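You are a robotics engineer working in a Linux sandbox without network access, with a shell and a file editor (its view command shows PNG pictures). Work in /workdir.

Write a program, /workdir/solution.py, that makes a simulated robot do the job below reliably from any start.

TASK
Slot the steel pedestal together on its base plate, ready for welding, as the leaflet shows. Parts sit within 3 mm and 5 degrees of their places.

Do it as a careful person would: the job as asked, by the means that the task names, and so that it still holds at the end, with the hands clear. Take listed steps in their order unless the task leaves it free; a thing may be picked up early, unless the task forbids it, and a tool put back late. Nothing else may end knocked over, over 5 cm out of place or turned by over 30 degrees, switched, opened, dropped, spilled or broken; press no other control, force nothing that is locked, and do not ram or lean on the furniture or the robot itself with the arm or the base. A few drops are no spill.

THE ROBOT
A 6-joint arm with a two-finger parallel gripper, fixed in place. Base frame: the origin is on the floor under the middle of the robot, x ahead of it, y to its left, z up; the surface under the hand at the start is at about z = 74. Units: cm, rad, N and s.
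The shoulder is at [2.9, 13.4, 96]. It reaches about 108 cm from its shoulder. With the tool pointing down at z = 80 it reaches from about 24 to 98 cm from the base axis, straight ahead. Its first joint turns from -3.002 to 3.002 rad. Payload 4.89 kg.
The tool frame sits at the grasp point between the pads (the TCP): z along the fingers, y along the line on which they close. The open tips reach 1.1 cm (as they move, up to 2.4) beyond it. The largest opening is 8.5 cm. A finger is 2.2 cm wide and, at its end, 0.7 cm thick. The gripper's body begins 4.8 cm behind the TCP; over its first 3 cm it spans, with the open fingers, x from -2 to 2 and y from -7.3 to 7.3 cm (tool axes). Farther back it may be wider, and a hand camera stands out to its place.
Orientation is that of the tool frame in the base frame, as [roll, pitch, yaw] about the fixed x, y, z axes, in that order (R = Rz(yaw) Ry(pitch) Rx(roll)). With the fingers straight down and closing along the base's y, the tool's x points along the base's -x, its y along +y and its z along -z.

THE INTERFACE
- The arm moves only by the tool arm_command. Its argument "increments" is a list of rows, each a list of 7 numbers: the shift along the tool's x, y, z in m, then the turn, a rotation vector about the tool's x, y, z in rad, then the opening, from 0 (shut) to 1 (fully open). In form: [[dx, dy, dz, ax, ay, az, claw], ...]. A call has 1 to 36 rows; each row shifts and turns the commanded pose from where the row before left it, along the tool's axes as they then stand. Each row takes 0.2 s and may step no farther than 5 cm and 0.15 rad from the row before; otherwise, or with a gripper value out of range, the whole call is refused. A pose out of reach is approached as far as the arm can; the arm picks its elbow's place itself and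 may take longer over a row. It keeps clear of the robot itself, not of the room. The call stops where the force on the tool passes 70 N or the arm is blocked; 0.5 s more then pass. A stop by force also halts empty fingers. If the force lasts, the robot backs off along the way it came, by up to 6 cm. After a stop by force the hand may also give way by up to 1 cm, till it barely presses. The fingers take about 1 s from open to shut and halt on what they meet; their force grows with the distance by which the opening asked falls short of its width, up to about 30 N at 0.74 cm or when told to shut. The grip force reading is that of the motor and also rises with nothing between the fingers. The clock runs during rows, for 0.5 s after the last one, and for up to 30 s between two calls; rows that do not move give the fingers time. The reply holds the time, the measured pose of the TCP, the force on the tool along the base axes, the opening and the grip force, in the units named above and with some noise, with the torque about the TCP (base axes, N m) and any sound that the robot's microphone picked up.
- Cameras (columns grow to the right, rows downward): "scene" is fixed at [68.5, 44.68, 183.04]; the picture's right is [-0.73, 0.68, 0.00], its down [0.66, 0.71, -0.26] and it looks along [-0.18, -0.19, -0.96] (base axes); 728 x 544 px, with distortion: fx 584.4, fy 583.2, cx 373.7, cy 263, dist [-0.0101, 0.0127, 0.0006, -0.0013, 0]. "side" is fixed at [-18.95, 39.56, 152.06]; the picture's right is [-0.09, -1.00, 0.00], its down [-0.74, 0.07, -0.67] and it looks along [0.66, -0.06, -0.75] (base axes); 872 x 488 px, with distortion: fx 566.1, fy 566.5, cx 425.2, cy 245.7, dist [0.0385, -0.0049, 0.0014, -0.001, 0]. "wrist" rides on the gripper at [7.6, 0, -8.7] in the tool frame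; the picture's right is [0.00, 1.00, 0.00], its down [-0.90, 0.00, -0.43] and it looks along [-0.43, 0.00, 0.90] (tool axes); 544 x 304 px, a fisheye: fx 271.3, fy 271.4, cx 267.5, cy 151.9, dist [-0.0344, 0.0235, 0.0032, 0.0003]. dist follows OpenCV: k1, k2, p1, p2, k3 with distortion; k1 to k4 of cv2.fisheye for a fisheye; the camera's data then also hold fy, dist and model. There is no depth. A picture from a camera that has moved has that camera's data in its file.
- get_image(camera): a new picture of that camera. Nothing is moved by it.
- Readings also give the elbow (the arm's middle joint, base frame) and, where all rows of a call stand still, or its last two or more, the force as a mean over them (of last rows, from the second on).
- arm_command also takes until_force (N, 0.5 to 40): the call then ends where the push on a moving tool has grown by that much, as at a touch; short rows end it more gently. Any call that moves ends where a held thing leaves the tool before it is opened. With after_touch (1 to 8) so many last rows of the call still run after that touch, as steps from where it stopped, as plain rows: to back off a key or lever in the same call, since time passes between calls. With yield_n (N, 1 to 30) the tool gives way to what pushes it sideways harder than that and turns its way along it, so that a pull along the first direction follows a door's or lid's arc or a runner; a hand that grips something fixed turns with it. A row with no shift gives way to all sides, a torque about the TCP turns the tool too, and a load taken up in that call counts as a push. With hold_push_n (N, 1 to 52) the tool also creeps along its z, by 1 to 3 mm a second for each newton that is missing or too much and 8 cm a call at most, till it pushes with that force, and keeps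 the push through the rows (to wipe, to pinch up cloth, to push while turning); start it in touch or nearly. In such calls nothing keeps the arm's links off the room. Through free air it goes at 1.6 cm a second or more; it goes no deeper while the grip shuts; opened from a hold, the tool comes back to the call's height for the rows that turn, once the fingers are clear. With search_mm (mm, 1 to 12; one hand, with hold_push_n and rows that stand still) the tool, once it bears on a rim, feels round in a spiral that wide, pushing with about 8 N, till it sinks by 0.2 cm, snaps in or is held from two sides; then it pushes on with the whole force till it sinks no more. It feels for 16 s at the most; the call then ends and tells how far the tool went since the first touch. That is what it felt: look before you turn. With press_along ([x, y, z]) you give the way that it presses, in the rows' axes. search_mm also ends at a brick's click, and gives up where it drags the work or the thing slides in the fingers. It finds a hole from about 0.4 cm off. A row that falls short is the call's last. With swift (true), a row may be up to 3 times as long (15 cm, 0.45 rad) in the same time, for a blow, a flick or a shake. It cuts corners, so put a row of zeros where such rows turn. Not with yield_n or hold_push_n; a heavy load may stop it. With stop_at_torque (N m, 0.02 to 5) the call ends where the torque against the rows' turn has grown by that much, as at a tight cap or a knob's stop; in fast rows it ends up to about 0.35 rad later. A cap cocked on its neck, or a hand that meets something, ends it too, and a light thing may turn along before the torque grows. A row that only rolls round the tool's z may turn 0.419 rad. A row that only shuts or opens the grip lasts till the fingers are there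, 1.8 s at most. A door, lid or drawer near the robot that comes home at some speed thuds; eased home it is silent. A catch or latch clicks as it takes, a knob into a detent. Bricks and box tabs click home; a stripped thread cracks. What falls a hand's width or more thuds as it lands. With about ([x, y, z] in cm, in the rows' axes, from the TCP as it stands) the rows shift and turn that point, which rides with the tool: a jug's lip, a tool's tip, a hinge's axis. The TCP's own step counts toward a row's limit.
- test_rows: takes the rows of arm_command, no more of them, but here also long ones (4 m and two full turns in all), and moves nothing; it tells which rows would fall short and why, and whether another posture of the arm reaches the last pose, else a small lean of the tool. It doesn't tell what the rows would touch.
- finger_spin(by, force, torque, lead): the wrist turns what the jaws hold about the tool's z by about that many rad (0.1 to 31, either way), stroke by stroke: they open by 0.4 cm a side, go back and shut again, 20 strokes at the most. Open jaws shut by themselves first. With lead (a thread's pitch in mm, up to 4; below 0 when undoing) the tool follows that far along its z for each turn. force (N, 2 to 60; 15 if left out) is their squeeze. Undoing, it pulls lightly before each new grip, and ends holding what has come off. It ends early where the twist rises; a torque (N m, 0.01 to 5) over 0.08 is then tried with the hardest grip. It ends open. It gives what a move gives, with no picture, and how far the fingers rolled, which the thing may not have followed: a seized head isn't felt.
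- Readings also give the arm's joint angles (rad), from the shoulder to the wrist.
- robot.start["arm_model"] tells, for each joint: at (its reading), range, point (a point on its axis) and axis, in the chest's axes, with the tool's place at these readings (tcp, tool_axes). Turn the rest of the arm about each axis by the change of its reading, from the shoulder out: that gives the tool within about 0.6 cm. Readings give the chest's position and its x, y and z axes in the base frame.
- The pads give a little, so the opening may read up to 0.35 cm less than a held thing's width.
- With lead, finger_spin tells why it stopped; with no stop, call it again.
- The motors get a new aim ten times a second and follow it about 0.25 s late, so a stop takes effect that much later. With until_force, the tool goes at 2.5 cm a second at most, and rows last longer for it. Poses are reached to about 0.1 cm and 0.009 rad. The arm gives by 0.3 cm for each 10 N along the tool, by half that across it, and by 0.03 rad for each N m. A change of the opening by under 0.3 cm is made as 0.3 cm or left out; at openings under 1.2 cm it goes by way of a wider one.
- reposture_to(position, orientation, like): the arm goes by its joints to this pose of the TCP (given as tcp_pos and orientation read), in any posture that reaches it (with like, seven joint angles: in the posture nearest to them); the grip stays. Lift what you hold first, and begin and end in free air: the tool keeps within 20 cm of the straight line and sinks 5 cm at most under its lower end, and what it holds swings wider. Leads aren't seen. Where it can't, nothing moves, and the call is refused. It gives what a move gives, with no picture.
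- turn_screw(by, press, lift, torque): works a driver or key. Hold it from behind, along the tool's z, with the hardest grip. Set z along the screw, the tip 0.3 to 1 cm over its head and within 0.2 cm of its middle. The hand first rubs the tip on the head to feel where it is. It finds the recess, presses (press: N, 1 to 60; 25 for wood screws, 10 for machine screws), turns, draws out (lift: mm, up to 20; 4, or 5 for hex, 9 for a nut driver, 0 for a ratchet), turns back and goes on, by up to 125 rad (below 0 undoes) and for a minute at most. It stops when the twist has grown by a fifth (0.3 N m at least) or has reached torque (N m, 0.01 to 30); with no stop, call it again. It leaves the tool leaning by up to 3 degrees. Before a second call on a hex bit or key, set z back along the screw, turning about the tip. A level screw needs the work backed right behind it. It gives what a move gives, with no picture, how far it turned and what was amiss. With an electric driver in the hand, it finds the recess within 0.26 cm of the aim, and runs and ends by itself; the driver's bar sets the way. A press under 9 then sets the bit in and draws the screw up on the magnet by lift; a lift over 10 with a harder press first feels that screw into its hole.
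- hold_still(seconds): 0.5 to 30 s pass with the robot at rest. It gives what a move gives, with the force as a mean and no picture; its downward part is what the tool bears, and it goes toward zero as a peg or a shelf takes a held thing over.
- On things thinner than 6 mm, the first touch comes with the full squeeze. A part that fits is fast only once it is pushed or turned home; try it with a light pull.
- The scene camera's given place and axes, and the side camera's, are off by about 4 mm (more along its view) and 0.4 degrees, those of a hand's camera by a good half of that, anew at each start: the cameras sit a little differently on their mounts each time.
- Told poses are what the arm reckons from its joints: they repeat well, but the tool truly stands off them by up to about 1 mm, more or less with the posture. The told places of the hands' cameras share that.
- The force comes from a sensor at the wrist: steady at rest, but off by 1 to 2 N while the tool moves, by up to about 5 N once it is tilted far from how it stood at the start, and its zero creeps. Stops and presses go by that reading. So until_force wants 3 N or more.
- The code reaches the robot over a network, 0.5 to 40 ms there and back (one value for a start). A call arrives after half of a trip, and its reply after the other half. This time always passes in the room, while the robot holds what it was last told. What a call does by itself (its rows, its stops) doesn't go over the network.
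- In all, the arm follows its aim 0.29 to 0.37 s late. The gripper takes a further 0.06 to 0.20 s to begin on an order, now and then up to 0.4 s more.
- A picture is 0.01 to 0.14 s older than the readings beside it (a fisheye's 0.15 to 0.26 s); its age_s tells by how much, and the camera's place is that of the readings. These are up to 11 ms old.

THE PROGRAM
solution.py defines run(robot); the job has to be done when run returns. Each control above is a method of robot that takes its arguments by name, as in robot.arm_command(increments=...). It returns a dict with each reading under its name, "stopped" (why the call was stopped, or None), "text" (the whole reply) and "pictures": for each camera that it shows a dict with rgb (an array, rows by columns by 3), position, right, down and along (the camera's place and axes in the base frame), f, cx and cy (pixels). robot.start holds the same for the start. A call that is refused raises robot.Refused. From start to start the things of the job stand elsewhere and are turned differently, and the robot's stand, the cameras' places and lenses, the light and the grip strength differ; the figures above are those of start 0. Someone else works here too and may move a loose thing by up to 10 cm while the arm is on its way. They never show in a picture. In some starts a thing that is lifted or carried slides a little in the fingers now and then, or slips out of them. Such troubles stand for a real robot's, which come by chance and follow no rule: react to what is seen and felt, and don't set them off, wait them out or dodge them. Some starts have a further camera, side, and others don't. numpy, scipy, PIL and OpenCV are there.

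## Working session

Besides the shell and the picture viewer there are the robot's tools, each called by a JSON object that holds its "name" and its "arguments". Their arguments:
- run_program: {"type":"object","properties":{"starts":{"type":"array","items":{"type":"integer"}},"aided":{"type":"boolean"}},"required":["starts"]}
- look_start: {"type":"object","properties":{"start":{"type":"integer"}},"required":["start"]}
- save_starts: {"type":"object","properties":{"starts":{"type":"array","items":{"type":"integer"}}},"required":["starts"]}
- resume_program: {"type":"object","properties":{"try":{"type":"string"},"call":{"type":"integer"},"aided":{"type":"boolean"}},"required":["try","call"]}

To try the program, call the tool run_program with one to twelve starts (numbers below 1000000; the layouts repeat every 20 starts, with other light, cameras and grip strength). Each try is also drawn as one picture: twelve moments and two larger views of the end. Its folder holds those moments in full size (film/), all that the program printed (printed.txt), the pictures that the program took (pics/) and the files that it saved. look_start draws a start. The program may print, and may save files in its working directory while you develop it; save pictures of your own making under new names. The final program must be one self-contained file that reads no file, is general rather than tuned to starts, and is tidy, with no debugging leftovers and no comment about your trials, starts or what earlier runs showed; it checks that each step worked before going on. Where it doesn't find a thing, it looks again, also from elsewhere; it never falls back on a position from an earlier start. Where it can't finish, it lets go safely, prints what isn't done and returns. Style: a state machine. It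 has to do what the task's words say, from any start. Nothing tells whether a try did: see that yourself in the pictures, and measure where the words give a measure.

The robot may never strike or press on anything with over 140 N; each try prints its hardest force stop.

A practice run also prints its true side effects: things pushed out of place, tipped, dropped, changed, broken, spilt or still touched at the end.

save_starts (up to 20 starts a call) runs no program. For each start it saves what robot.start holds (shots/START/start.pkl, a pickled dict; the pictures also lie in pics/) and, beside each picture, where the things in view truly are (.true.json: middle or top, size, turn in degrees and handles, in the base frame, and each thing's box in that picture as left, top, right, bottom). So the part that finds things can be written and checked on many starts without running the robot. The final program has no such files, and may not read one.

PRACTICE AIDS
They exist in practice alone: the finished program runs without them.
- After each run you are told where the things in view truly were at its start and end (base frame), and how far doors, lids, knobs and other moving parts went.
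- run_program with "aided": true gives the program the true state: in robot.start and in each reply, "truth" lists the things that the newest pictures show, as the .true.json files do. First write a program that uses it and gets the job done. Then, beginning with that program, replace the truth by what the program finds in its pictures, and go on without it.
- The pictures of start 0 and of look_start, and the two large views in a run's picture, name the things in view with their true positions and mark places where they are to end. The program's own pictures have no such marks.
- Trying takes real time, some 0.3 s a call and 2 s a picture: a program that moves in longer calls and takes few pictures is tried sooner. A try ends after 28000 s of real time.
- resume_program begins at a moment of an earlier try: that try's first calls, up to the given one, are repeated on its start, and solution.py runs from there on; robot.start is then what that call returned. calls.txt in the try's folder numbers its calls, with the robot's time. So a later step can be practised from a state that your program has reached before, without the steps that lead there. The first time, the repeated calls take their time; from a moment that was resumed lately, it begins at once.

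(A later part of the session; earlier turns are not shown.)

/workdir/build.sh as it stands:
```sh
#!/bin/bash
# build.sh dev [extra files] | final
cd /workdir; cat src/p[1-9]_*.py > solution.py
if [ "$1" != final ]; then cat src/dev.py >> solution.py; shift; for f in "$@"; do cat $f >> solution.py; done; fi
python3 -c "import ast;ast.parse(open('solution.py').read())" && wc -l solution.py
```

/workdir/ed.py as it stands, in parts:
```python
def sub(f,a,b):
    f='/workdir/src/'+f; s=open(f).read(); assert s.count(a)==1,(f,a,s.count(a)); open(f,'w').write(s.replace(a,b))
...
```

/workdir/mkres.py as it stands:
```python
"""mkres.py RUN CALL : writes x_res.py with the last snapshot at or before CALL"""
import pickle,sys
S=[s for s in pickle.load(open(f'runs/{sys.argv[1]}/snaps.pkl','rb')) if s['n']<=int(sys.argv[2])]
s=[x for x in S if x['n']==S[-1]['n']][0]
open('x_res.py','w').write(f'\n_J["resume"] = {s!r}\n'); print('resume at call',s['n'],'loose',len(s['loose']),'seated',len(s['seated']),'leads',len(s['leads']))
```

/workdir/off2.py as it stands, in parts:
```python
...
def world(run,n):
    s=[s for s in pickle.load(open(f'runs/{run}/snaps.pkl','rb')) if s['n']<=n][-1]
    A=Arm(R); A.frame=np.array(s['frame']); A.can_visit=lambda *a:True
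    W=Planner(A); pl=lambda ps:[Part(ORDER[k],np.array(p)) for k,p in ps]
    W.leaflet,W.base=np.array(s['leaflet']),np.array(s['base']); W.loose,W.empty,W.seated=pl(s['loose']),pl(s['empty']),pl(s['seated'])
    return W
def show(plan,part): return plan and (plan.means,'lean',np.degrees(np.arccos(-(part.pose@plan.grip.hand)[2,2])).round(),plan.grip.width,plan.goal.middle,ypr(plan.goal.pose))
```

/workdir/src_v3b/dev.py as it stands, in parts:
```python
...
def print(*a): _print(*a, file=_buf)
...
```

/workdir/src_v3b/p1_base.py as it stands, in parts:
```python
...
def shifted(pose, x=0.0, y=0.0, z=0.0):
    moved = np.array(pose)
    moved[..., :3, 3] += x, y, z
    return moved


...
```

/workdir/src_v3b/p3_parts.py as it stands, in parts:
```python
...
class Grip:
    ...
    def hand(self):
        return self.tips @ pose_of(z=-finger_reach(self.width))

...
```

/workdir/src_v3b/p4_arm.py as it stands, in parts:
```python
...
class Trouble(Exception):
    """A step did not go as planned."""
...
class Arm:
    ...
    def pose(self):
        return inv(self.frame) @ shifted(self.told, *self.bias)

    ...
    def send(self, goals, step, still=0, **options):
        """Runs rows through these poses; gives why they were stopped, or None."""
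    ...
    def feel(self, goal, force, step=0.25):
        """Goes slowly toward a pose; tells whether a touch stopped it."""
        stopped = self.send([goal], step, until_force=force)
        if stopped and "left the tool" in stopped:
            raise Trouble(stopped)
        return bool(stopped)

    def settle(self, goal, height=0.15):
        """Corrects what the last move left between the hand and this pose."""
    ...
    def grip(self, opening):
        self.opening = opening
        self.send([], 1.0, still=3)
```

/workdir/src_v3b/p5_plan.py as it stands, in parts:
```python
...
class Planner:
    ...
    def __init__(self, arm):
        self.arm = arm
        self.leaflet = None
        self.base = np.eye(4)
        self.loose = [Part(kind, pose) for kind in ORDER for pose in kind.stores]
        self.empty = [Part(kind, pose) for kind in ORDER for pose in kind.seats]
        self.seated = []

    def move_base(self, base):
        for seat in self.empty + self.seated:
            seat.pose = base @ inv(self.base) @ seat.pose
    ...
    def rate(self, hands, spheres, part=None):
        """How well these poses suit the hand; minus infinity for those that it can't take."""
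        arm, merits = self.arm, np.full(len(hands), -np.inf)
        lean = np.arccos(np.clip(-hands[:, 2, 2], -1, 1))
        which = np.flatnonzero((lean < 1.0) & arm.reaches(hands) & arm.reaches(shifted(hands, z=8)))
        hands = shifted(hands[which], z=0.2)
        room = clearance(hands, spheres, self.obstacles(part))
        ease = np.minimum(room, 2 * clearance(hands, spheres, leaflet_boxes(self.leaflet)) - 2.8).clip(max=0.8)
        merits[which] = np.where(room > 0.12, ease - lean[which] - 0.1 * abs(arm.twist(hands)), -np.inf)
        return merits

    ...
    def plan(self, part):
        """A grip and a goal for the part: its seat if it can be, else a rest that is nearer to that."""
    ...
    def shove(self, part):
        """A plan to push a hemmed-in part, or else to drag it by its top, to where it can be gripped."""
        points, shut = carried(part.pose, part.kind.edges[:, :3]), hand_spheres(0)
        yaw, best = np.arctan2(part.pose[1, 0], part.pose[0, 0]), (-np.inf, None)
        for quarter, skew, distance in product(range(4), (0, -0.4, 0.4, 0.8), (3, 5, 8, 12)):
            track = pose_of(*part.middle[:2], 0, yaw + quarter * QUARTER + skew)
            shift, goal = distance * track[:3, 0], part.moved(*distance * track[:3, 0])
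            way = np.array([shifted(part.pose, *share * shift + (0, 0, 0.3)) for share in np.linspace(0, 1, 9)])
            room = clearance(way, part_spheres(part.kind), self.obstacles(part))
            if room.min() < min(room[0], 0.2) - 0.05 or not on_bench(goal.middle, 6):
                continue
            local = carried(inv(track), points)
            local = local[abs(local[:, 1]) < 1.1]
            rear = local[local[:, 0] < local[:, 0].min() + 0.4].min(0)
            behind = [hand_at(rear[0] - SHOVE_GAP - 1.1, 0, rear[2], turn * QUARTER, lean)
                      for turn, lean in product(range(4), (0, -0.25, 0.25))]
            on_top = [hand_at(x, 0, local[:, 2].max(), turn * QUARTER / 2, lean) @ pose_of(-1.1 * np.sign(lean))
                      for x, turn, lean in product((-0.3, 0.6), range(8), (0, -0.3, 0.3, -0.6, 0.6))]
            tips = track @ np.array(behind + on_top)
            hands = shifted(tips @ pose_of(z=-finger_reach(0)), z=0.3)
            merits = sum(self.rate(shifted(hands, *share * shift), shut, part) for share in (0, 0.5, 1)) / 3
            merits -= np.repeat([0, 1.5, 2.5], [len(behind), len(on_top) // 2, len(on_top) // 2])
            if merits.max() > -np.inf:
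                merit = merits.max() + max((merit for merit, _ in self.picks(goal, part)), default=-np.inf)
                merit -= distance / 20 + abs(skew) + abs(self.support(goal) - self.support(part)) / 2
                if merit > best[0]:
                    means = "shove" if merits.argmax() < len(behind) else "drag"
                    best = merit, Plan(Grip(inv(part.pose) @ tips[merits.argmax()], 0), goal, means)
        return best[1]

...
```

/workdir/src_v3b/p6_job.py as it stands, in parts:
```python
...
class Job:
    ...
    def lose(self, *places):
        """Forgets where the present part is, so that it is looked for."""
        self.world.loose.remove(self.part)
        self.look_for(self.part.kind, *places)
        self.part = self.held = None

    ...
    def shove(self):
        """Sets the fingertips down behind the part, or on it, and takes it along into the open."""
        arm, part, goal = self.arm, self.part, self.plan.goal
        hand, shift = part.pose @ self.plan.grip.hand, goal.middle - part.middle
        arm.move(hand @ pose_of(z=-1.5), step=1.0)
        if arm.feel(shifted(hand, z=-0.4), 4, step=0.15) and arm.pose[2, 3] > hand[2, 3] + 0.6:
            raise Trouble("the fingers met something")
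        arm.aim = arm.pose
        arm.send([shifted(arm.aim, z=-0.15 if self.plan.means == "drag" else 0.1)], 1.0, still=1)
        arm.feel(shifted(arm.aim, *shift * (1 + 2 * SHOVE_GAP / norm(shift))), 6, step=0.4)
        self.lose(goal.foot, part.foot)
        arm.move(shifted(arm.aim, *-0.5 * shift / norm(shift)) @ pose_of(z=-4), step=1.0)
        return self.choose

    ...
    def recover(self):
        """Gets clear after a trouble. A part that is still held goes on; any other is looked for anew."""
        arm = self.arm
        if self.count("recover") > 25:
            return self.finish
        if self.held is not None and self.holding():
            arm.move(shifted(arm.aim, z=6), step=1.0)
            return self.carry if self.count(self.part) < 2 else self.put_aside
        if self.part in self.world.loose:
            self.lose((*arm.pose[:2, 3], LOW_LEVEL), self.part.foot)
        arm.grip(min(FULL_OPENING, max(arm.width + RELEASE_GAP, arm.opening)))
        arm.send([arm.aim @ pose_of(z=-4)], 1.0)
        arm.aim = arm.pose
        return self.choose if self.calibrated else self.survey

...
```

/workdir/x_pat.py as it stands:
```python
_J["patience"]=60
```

View /workdir/v/a.png

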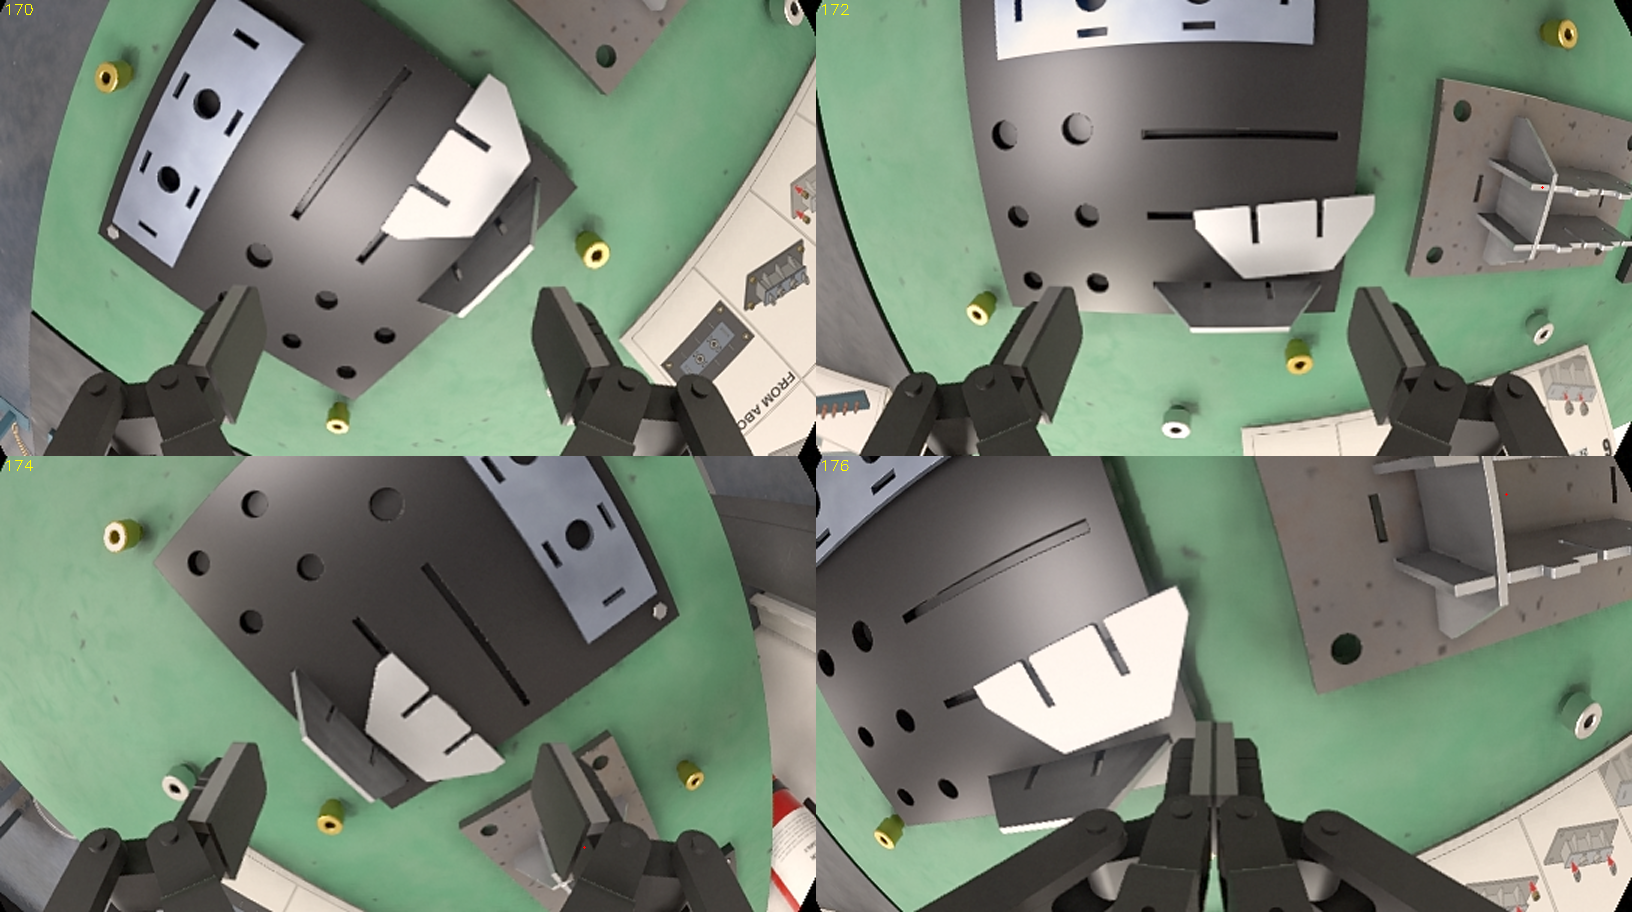

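```bash
cd /workdir; cat ed.py; cat > e1.py <<'E'
from ed import *
sub('src/p6_job.py', '''        if arm.feel(shifted(hand, z=-0.4), 4, step=0.15) and arm.pose[2, 3] > hand[2, 3] + 0.6:
            raise Trouble("the fingers met something")
        arm.aim = arm.pose
        arm.send([shifted(arm.aim, z=-0.15 if self.plan.means == "drag" else 0.1)], 1.0, still=1)
''', '''        if not arm.feel(shifted(hand, z=-0.4), 4, step=0.15):
            arm.settle(shifted(hand, z=0.15), height=0.05)
        elif arm.pose[2, 3] < hand[2, 3] + 0.6:
            arm.send([shifted(arm.aim, z=-0.15 if self.plan.means == "drag" else 0.1)], 1.0, still=1)
        else:
            raise Trouble("the fingers met something")
        self.world.tried.append(hand)
''')
sub('src/p6_job.py', '''        if self.part in self.world.loose:
            self.lose(''', '''        if self.part in self.world.loose:
            if self.held is None and self.plan:
                self.world.tried.append(self.part.pose @ self.plan.grip.hand)
            self.lose(''')
sub('src/p5_plan.py', '''        self.seated = []

''', '''        self.seated = []
        self.tried = []          # poses of the hand that are not worth taking again

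''')
sub('src/p5_plan.py', '''        merits[which] = np.where(''', '''        for tried in self.tried:
            ease -= np.exp(-norm((hands - tried)[:, :3, 3], axis=1)) * (1 + abs(hands[:, :3, 1] @ tried[:3, 1]))
        merits[which] = np.where(''')
sub('src/p5_plan.py', '''            merits = sum(self.rate(shifted(hands, *share * shift), shut, part) for share in (0, 0.5, 1)) / 3
''', '''            merits = np.min([self.rate(shifted(hands, *share * shift), shut, part) for share in (0, 0.5, 1)], axis=0)
''')
E
python3 e1.py && python3 mkres.py 024_start42 161 && ./build.sh dev x_pat.py x_res.py
cat > q23.py <<'E'
exec(open('off2.py').read())
W=world('024_start42',161); p=W.loose[0]
for i in range(6):
    pl=W.plan(p); print(show(pl,p), (p.pose@pl.grip.hand)[:3,3]); W.tried.append(p.pose@pl.grip.hand)
E
python3 q23.py
```

```text
def sub(f,a,b):
    f='/workdir/src/'+f; s=open(f).read(); assert s.count(a)==1,(f,a,s.count(a)); open(f,'w').write(s.replace(a,b))
def between(f,a,b,new):
    g='/workdir/src/'+f; s=open(g).read(); i=s.index(a); j=s.index(b,i) if b else len(s); open(g,'w').write(s[:i]+new+s[j:])
('shove', 'lean', np.float64(0.0), 0, array([26.028,  2.06 ,  1.6  ]), array([-174.215,   -0.   ,   90.   ])) [15.982  5.156  3.768]Traceback (most recent call last):
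  File "/workdir/e1.py", line 2, in <module>
    sub('src/p6_job.py', '''        if arm.feel(shifted(hand, z=-0.4), 4, step=0.15) and arm.pose[2, 3] > hand[2, 3] + 0.6:
    ~~~^^^^^^^^^^^^^^^^^^^^^^^^^^^^^^^^^^^^^^^^^^^^^^^^^^^^^^^^^^^^^^^^^^^^^^^^^^^^^^^^^^^^^^^^^^^^^^^^^^^^^^^^^^^^^^^^^^^^
                raise Trouble("the fingers met something")
                ^^^^^^^^^^^^^^^^^^^^^^^^^^^^^^^^^^^^^^^^^^
    ...<8 lines>...
            self.world.tried.append(hand)
            ^^^^^^^^^^^^^^^^^^^^^^^^^^^^^
    ''')
    ^^^^
  File "/workdir/ed.py", line 2, in sub
    f='/workdir/src/'+f; s=open(f).read(); assert s.count(a)==1,(f,a,s.count(a)); open(f,'w').write(s.replace(a,b))
                           ~~~~^^^
FileNotFoundError: [Errno 2] No such file or directory: '/workdir/src/src/p6_job.py'
Traceback (most recent call last):
  File "/workdir/q23.py", line 4, in <module>
    pl=W.plan(p); print(show(pl,p), (p.pose@pl.grip.hand)[:3,3]); W.tried.append(p.pose@pl.grip.hand)
                                                                  ^^^^^^^
AttributeError: 'Planner' object has no attribute 'tried'
```

```bash
cd /workdir; sed -i "s#'src/#'#" e1.py; python3 e1.py && python3 mkres.py 024_start42 161 && ./build.sh dev x_pat.py x_res.py; python3 q23.py
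```

```text
resume at call 161 loose 13 seated 3 leads 60
1705 solution.py
('shove', 'lean', np.float64(0.0), 0, array([18.265,  3.23 ,  1.6  ]), array([-174.215,   -0.   ,   90.   ])) [27.997  4.216  3.768]
('shove', 'lean', np.float64(0.0), 0, array([26.028,  2.06 ,  1.6  ]), array([-174.215,   -0.   ,   90.   ])) [15.982  5.156  3.768]
('shove', 'lean', np.float64(0.0), 0, array([26.028,  2.06 ,  1.6  ]), array([-174.215,   -0.   ,   90.   ])) [15.982  5.156  3.768]
('drag', 'lean', np.float64(0.0), 0, array([21.552,  0.548,  1.6  ]), array([-174.215,   -0.   ,   90.   ])) [21.219  3.831  4.168]
('shove', 'lean', np.float64(0.0), 0, array([13.29 ,  2.726,  1.6  ]), array([-174.215,   -0.   ,   90.   ])) [27.997  4.216  3.768]
('shove', 'lean', np.float64(0.0), 0, array([23.601,  1.67 ,  1.6  ]), array([-174.215,   -0.   ,   90.   ])) [17.156  6.775  3.768]
```

{"name": "resume_program", "arguments": {"try": "024_start42", "call": 161, "aided": true}}

```text
start 42: the program ran to its end; ended at 1138 s after 489 calls; force stops 0; side effects: none; picture: runs/025_start42/film.png
truly, at the start (base frame, cm): long web middle [31.1, 60.8, 77.7], turned -45.0 degrees; long web middle [27.6, 57.3, 77.7], turned -45.0 degrees; cross rib middle [68.2, 23.7, 76.9], turned -45.0 degrees; cross rib middle [64.7, 20.2, 76.9], turned -45.0 degrees; cross rib middle [61.2, 16.6, 76.9], turned -45.0 degrees; end plate middle [19.1, 55.9, 77.4], turned -45.0 degrees; end plate middle [26.2, 48.8, 77.4], turned -45.0 degrees; slotted top plate middle [59.0, 7.4, 76.6], turned -45.0 degrees; wide bush middle [52.0, 49.1, 75.2], turned 174.0 degrees; wide bush middle [82.2, 30.7, 75.2], turned -117.0 degrees; lifting lug middle [15.2, 50.6, 76.8], turned -45.0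 degrees; lifting lug middle [20.9, 44.9, 76.8], turned -45.0 degrees; corner boss middle [39.4, 25.8, 75.2], turned -24.0 degrees; corner boss middle [84.3, 11.5, 75.2], turned 65.0 degrees; corner boss middle [53.7, 2.1, 75.2], turned -159.0 degrees; corner boss middle [69.5, 31.7, 75.2], turned -105.0 degrees
truly, at the end (base frame, cm): long web middle [44.5, 34.7, 77.3], turned -45.0 degrees; long web middle [47.4, 37.5, 77.3], turned -45.0 degrees; cross rib middle [42.1, 40.0, 77.5], turned 45.0 degrees; cross rib middle [45.9, 36.1, 77.5], turned -135.0 degrees; cross rib middle [49.8, 32.2, 77.5], turned 45.0 degrees; end plate middle [51.5, 30.6, 77.0], turned -135.0 degrees; end plate middle [40.4, 41.6, 77.0], turned -135.0 degrees; slotted top plate middle [46.0, 36.1, 80.2], turned -45.0 degrees; wide bush middle [47.9, 34.2, 80.8], turned 163.0 degrees; wide bush middle [44.0, 38.0, 80.8], turned -133.0 degrees; lifting lug middle [51.0, 31.2, 81.9], turned -135.0 degrees; lifting lug middle [41.0, 41.0, 81.9], turned -135.0 degrees; corner boss middle [35.0, 39.7, 75.3], turned -4.0 degrees; corner boss middle [56.9, 32.5, 75.3], turned 83.0 degrees; corner boss middle [49.6, 25.1, 75.3], turned -119.0 degrees; corner boss middle [42.3, 47.1, 75.3], turned -88.0 degrees
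END real 608 s; calls 650 pics 94 left []
```

```bash
cd /workdir; head -40 runs/025_start42/full.txt | cut -c1-220; cat sm.py; python3 sm.py 025 | cut -c1-170
```

```text
     plan ('cross rib [21.25, 3.53, 1.6] ypr [-174.2, -0.0, 90.0]', ('shove', 'pick', '[28.0, 4.2, 3.8] lean 0 twist -45', 'w', 0, 'tips', [-6.78, -0.2, -2.5], 'to', 'cross rib [18.26, 3.23, 1.6] ypr [-174.2, -0.0, 90.0]
== approach cross rib call 161 t=284.1 w=8.53
   [163] pic wrist tcp [27.92, 4.17, 8.2] TRUE-exp [0.14, 0.11, 0.05] at [21.39, 3.64, 1.65] yaw -39.0 tilt 90
     fit_edges ([-0.003, 0.006, -0.0, -0.004, -0.0, -0.0], 1.0)
== shove cross rib call 163 t=290.4 w=0.0
   [164] t=291.9  at [27.96, 4.18, 5.28] F [-0.2, 0.0, -0.2] M [0.01, -0.02, -0.01] w 0.0 | None
   [165] t=295.0 4 at [27.92, 4.19, 3.77] F [-0.1, 0.3, 0.0] M [-0.04, -0.06, -0.01] w 0.0 | r 12: F
   [166] t=296.0  at [27.92, 4.19, 3.87] F [-0.3, -0.1, 0.0] M [0.02, -0.04, -0.02] w 0.0 | None
   [167] t=298.9 6 at [24.61, 3.87, 3.9] F [0.3, 0.1, -0.8] M [-0.01, 0.04, -0.02] w 0.0 | r 10: F
   [168] t=300.6  at [25.1, 3.87, 7.87] F [0.0, -0.1, -0.8] M [0.02, -0.02, -0.02] w 0.0 | None
== examine  call 168 t=300.6 w=0.0 lead 1.00 [18.3, 3.2, 1.4]
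   [170] pic wrist tcp [16.51, 1.82, 14.98] 
   [172] pic wrist tcp [18.25, 0.88, 15.02] 
   [174] pic wrist tcp [20.06, 1.8, 15.0] 
     find ('cross rib', [18.3, 3.2, 1.4], 'cross rib [19.3, 3.15, 1.6] ypr [173.7, 0.0, 90.0]', 'TRUE-exp [0.04, 0.14, 0.05] at [19.34, 3.29, 1.65] yaw -51.0 tilt 90')
     plan ('cross rib [19.3, 3.15, 1.6] ypr [173.7, 0.0, 90.0]', ('', 'pick', '[17.3, 3.4, 3.5] lean 0 twist 64', 'w', 5, 'tips', [2.0, -0.18, -2.5], 'to', 'cross rib [26.5, -9.2, 3.1] ypr [180.0, 0.0, 90.0]', '[24.5, -9
== approach cross rib call 176 t=309.4 w=8.53
   [178] pic wrist tcp [17.3, 3.33, 8.06] TRUE-exp [0.04, 0.14, 0.05] at [19.34, 3.29, 1.65] yaw -51.0 tilt 90
     fit_edges ([-0.001, 0.058, -0.0, -0.002, 0.0, 0.0], 1.0)
== grasp cross rib call 178 t=322.1 w=6.04
   [184] t=332.1 5 at [17.36, 3.38, 3.26] F [-0.3, 0.1, 0.4] M [-0.01, -0.02, 0.0] w 6.04 | r 14: F
== carry cross rib call 187 t=336.3 w=4.96
== set_down cross rib call 188 t=339.0 w=4.96
   [189] t=344.3 4 at [24.56, -9.18, 5.06] F [0.1, -0.2, 0.2] M [0.03, 0.04, -0.01] w 4.96 | r 23: F
== release cross rib call 189 t=344.3 w=4.96
   [190] t=345.8  at [24.56, -9.18, 5.06] F [0.7, -0.2, 0.0] M [0.02, 0.09, -0.01] w 5.92 | None
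   [191] t=347.2  at [24.58, -9.17, 9.07] F [0.1, -0.2, -0.8] M [0.03, 0.01, -0.02] w 5.92 | None
== examine  call 191 t=347.2 w=5.92 lead 1.00 [26.5, -9.2, 2.9]
   [193] pic wrist tcp [24.67, -10.67, 16.55] 
   [195] pic wrist tcp [26.5, -11.5, 16.56] 
   [197] pic wrist tcp [28.29, -10.64, 16.57] 
     find ('cross rib', [26.5, -9.2, 2.9], 'cross rib [26.52, -9.17, 3.1] ypr [-179.5, -0.0, 90.0]', 'TRUE-exp [0.11, 0.09, 0.05] at [26.63, -9.08, 3.15] yaw -44.0 tilt 90')
     plan ('cross rib [26.52, -9.17, 3.1] ypr [-179.5, -0.0, 90.0]', ('scoop', 'pick', '[26.5, -7.5, 3.1] lean 90 twist -90', 'w', 0.4, 'tips', [0.0, 0.0, -3.2], 'to', 'cross rib [0.0, -0.0, 3.5] ypr [90.0, 0.0, 0.0]', '
== approach cross rib call 199 t=355.3 w=8.53
   [201] pic wrist tcp [26.44, -2.83, 7.25] TRUE-exp [0.11, 0.09, 0.05] at [26.63, -9.08, 3.15] yaw -44.0 tilt 90
     fit_edges ([0.034, -0.021, 0.0, 0.002, 0.0, 0.0], 0.9)
== scoop cross rib call 201 t=365.6 w=1.95
   [202] t=367.4  at [26.47, -4.7, 5.68] F [-0.4, -0.6, -0.6] M [0.08, -0.02, -0.02] w 1.95 | None
   [203] t=369.4 5 at [26.48, -6.24, 4.33] F [-0.1, 0.1, -0.6] M [0.01, 0.02, 0.01] w 1.95 | None
   [204] t=371.1  at [26.48, -6.18, 4.63] F [0.4, 0.3, 7.3] M [-0.32, 0.37, -0.04] w 1.12 | None
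import sys,re,glob
for run in [r.split('/')[1] for a in sys.argv[1:] for r in sorted(glob.glob(f'runs/{a}*' if '_' not in a else f'runs/{a}'))]:
    L=open(f'runs/{run}/full.txt').read().split('\n'); line=[]
    for l in L:
        m=re.match(r'\s+PROBE (.*) (True|False) off (\[.*\]) touches (\d+) slide (\S+)',l)
        if m: o=eval(m[3]); line.append(f"{m[1].split()[1][0]}{m[4]}"+(f"(sl{m[5]})" if abs(float(m[5]))>.15 else '')+(f"[{o[0]},{o[1]}]" if int(m[4])>2 else '')+('' if m[2]=='True' else 'FAIL'))
    print('#####',run,' '.join(line),'| scans',sum(l.startswith('== scan') for l in L),'exam',sum(l.startswith('== examine') for l in L),'base',[l.strip()[10:] for l in L if 'move_base' in l][-1:], 'maxF',max([sum(x*x for x in eval(m[1]))**.5 for l in L for m in [re.search(r' F (\[.*?\])',l)] if m]+[0]).__round__(1),L[-2][L[-2].find('left'):][:60])
    tr=False; prev=''
    for i,l in enumerate(L):
        o=None
        if l.startswith(('trouble','CRASH','NOTE','== put_aside')) or 'test_rows' in l or 'limit' in l:
            tr=True
            if 'in row 1: the held' not in l: o=l[:90]
        elif tr and l.startswith('     find ') and ', None, ' not in l:
            m=re.search(r"'(\w+ \w+) (\[.*?\]) ypr (\[.*?\])', '(?:TRUE-exp (\[.*?\]).*tilt (\d+))?",l); o=f"  found {m[1]} {m[2]} {m[3]} err {m[4]} tilt {m[5]}"
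        elif tr and l.startswith('     plan'):
            m=re.search(r"\('(scoop|shove|drag|)', 'pick', '\[.*?\] lean (\d+).*?'w', (?:np.float64\()?([\d.]+).*'to', '\w+ \w+ (\[.*?\]) ypr \[.*?, .*?, (.*?)\]",l); o=f"  plan {m[1]} lean {m[2]} w {m[3]} to {m[4]} roll {m[5]}" if m else '  NO PLAN'
        elif l.startswith('== inspect'): tr=False
        if o and o!=prev: print(f'  {i+1}',o); prev=o
##### 025_start42 r1(sl0.41) r1 p1 p2 p1 b1 b1 l1 l3[0.06,0.21] b1 b1 b1 b2 | scans 2 exam 12 base [] maxF 7.3 left []
  177 trouble: stopped in row 15: the held thing left the tool; the commanded pose is now the me
  183   found wide bush [-3.27, 12.31, 1.22] [-82.4, 0.0, 90.0] err [0.05, 0.08, 0.13] tilt 90
  184   plan  lean 45 w 2.5 to [-28.0, 4.5, 2.65] roll 0.0
  200   found wide bush [-28.09, 4.38, 2.65] [3.5, 0.0, 0.0] err [0.04, 0.16, -0.0] tilt 0
  201   plan  lean 0 w 2.5 to [-2.75, 0.0, 6.85] roll 0.0
  342 trouble: stopped in row 20: the held thing left the tool; the commanded pose is now the me
  361   found corner boss [-10.31, 13.92, 1.25] [4.0, 0.0, -180.0] err [0.02, 0.17, -0.0] tilt 180
  362   plan  lean 45 w 2.0 to [-28.0, 4.5, 2.37] roll 90.0
  378   found corner boss [-28.21, 4.47, 2.37] [1.7, 0.0, 90.0] err [0.1, 0.13, 0.08] tilt 90
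  379   plan  lean 45 w 2.0 to [-28.0, -1.5, 2.65] roll 0.0
  395   found corner boss [-28.02, -1.62, 2.65] [-2.6, -0.0, 0.0] err [0.06, 0.15, -0.0] tilt 0
  396   plan  lean 0 w 2.0 to [-10.3, 5.2, 1.35] roll 0.0
```

```bash
cd /workdir; ./build.sh dev x_pat.py; rm -rf src_v4a; cp -r src src_v4a
```

```text
1703 solution.py
```

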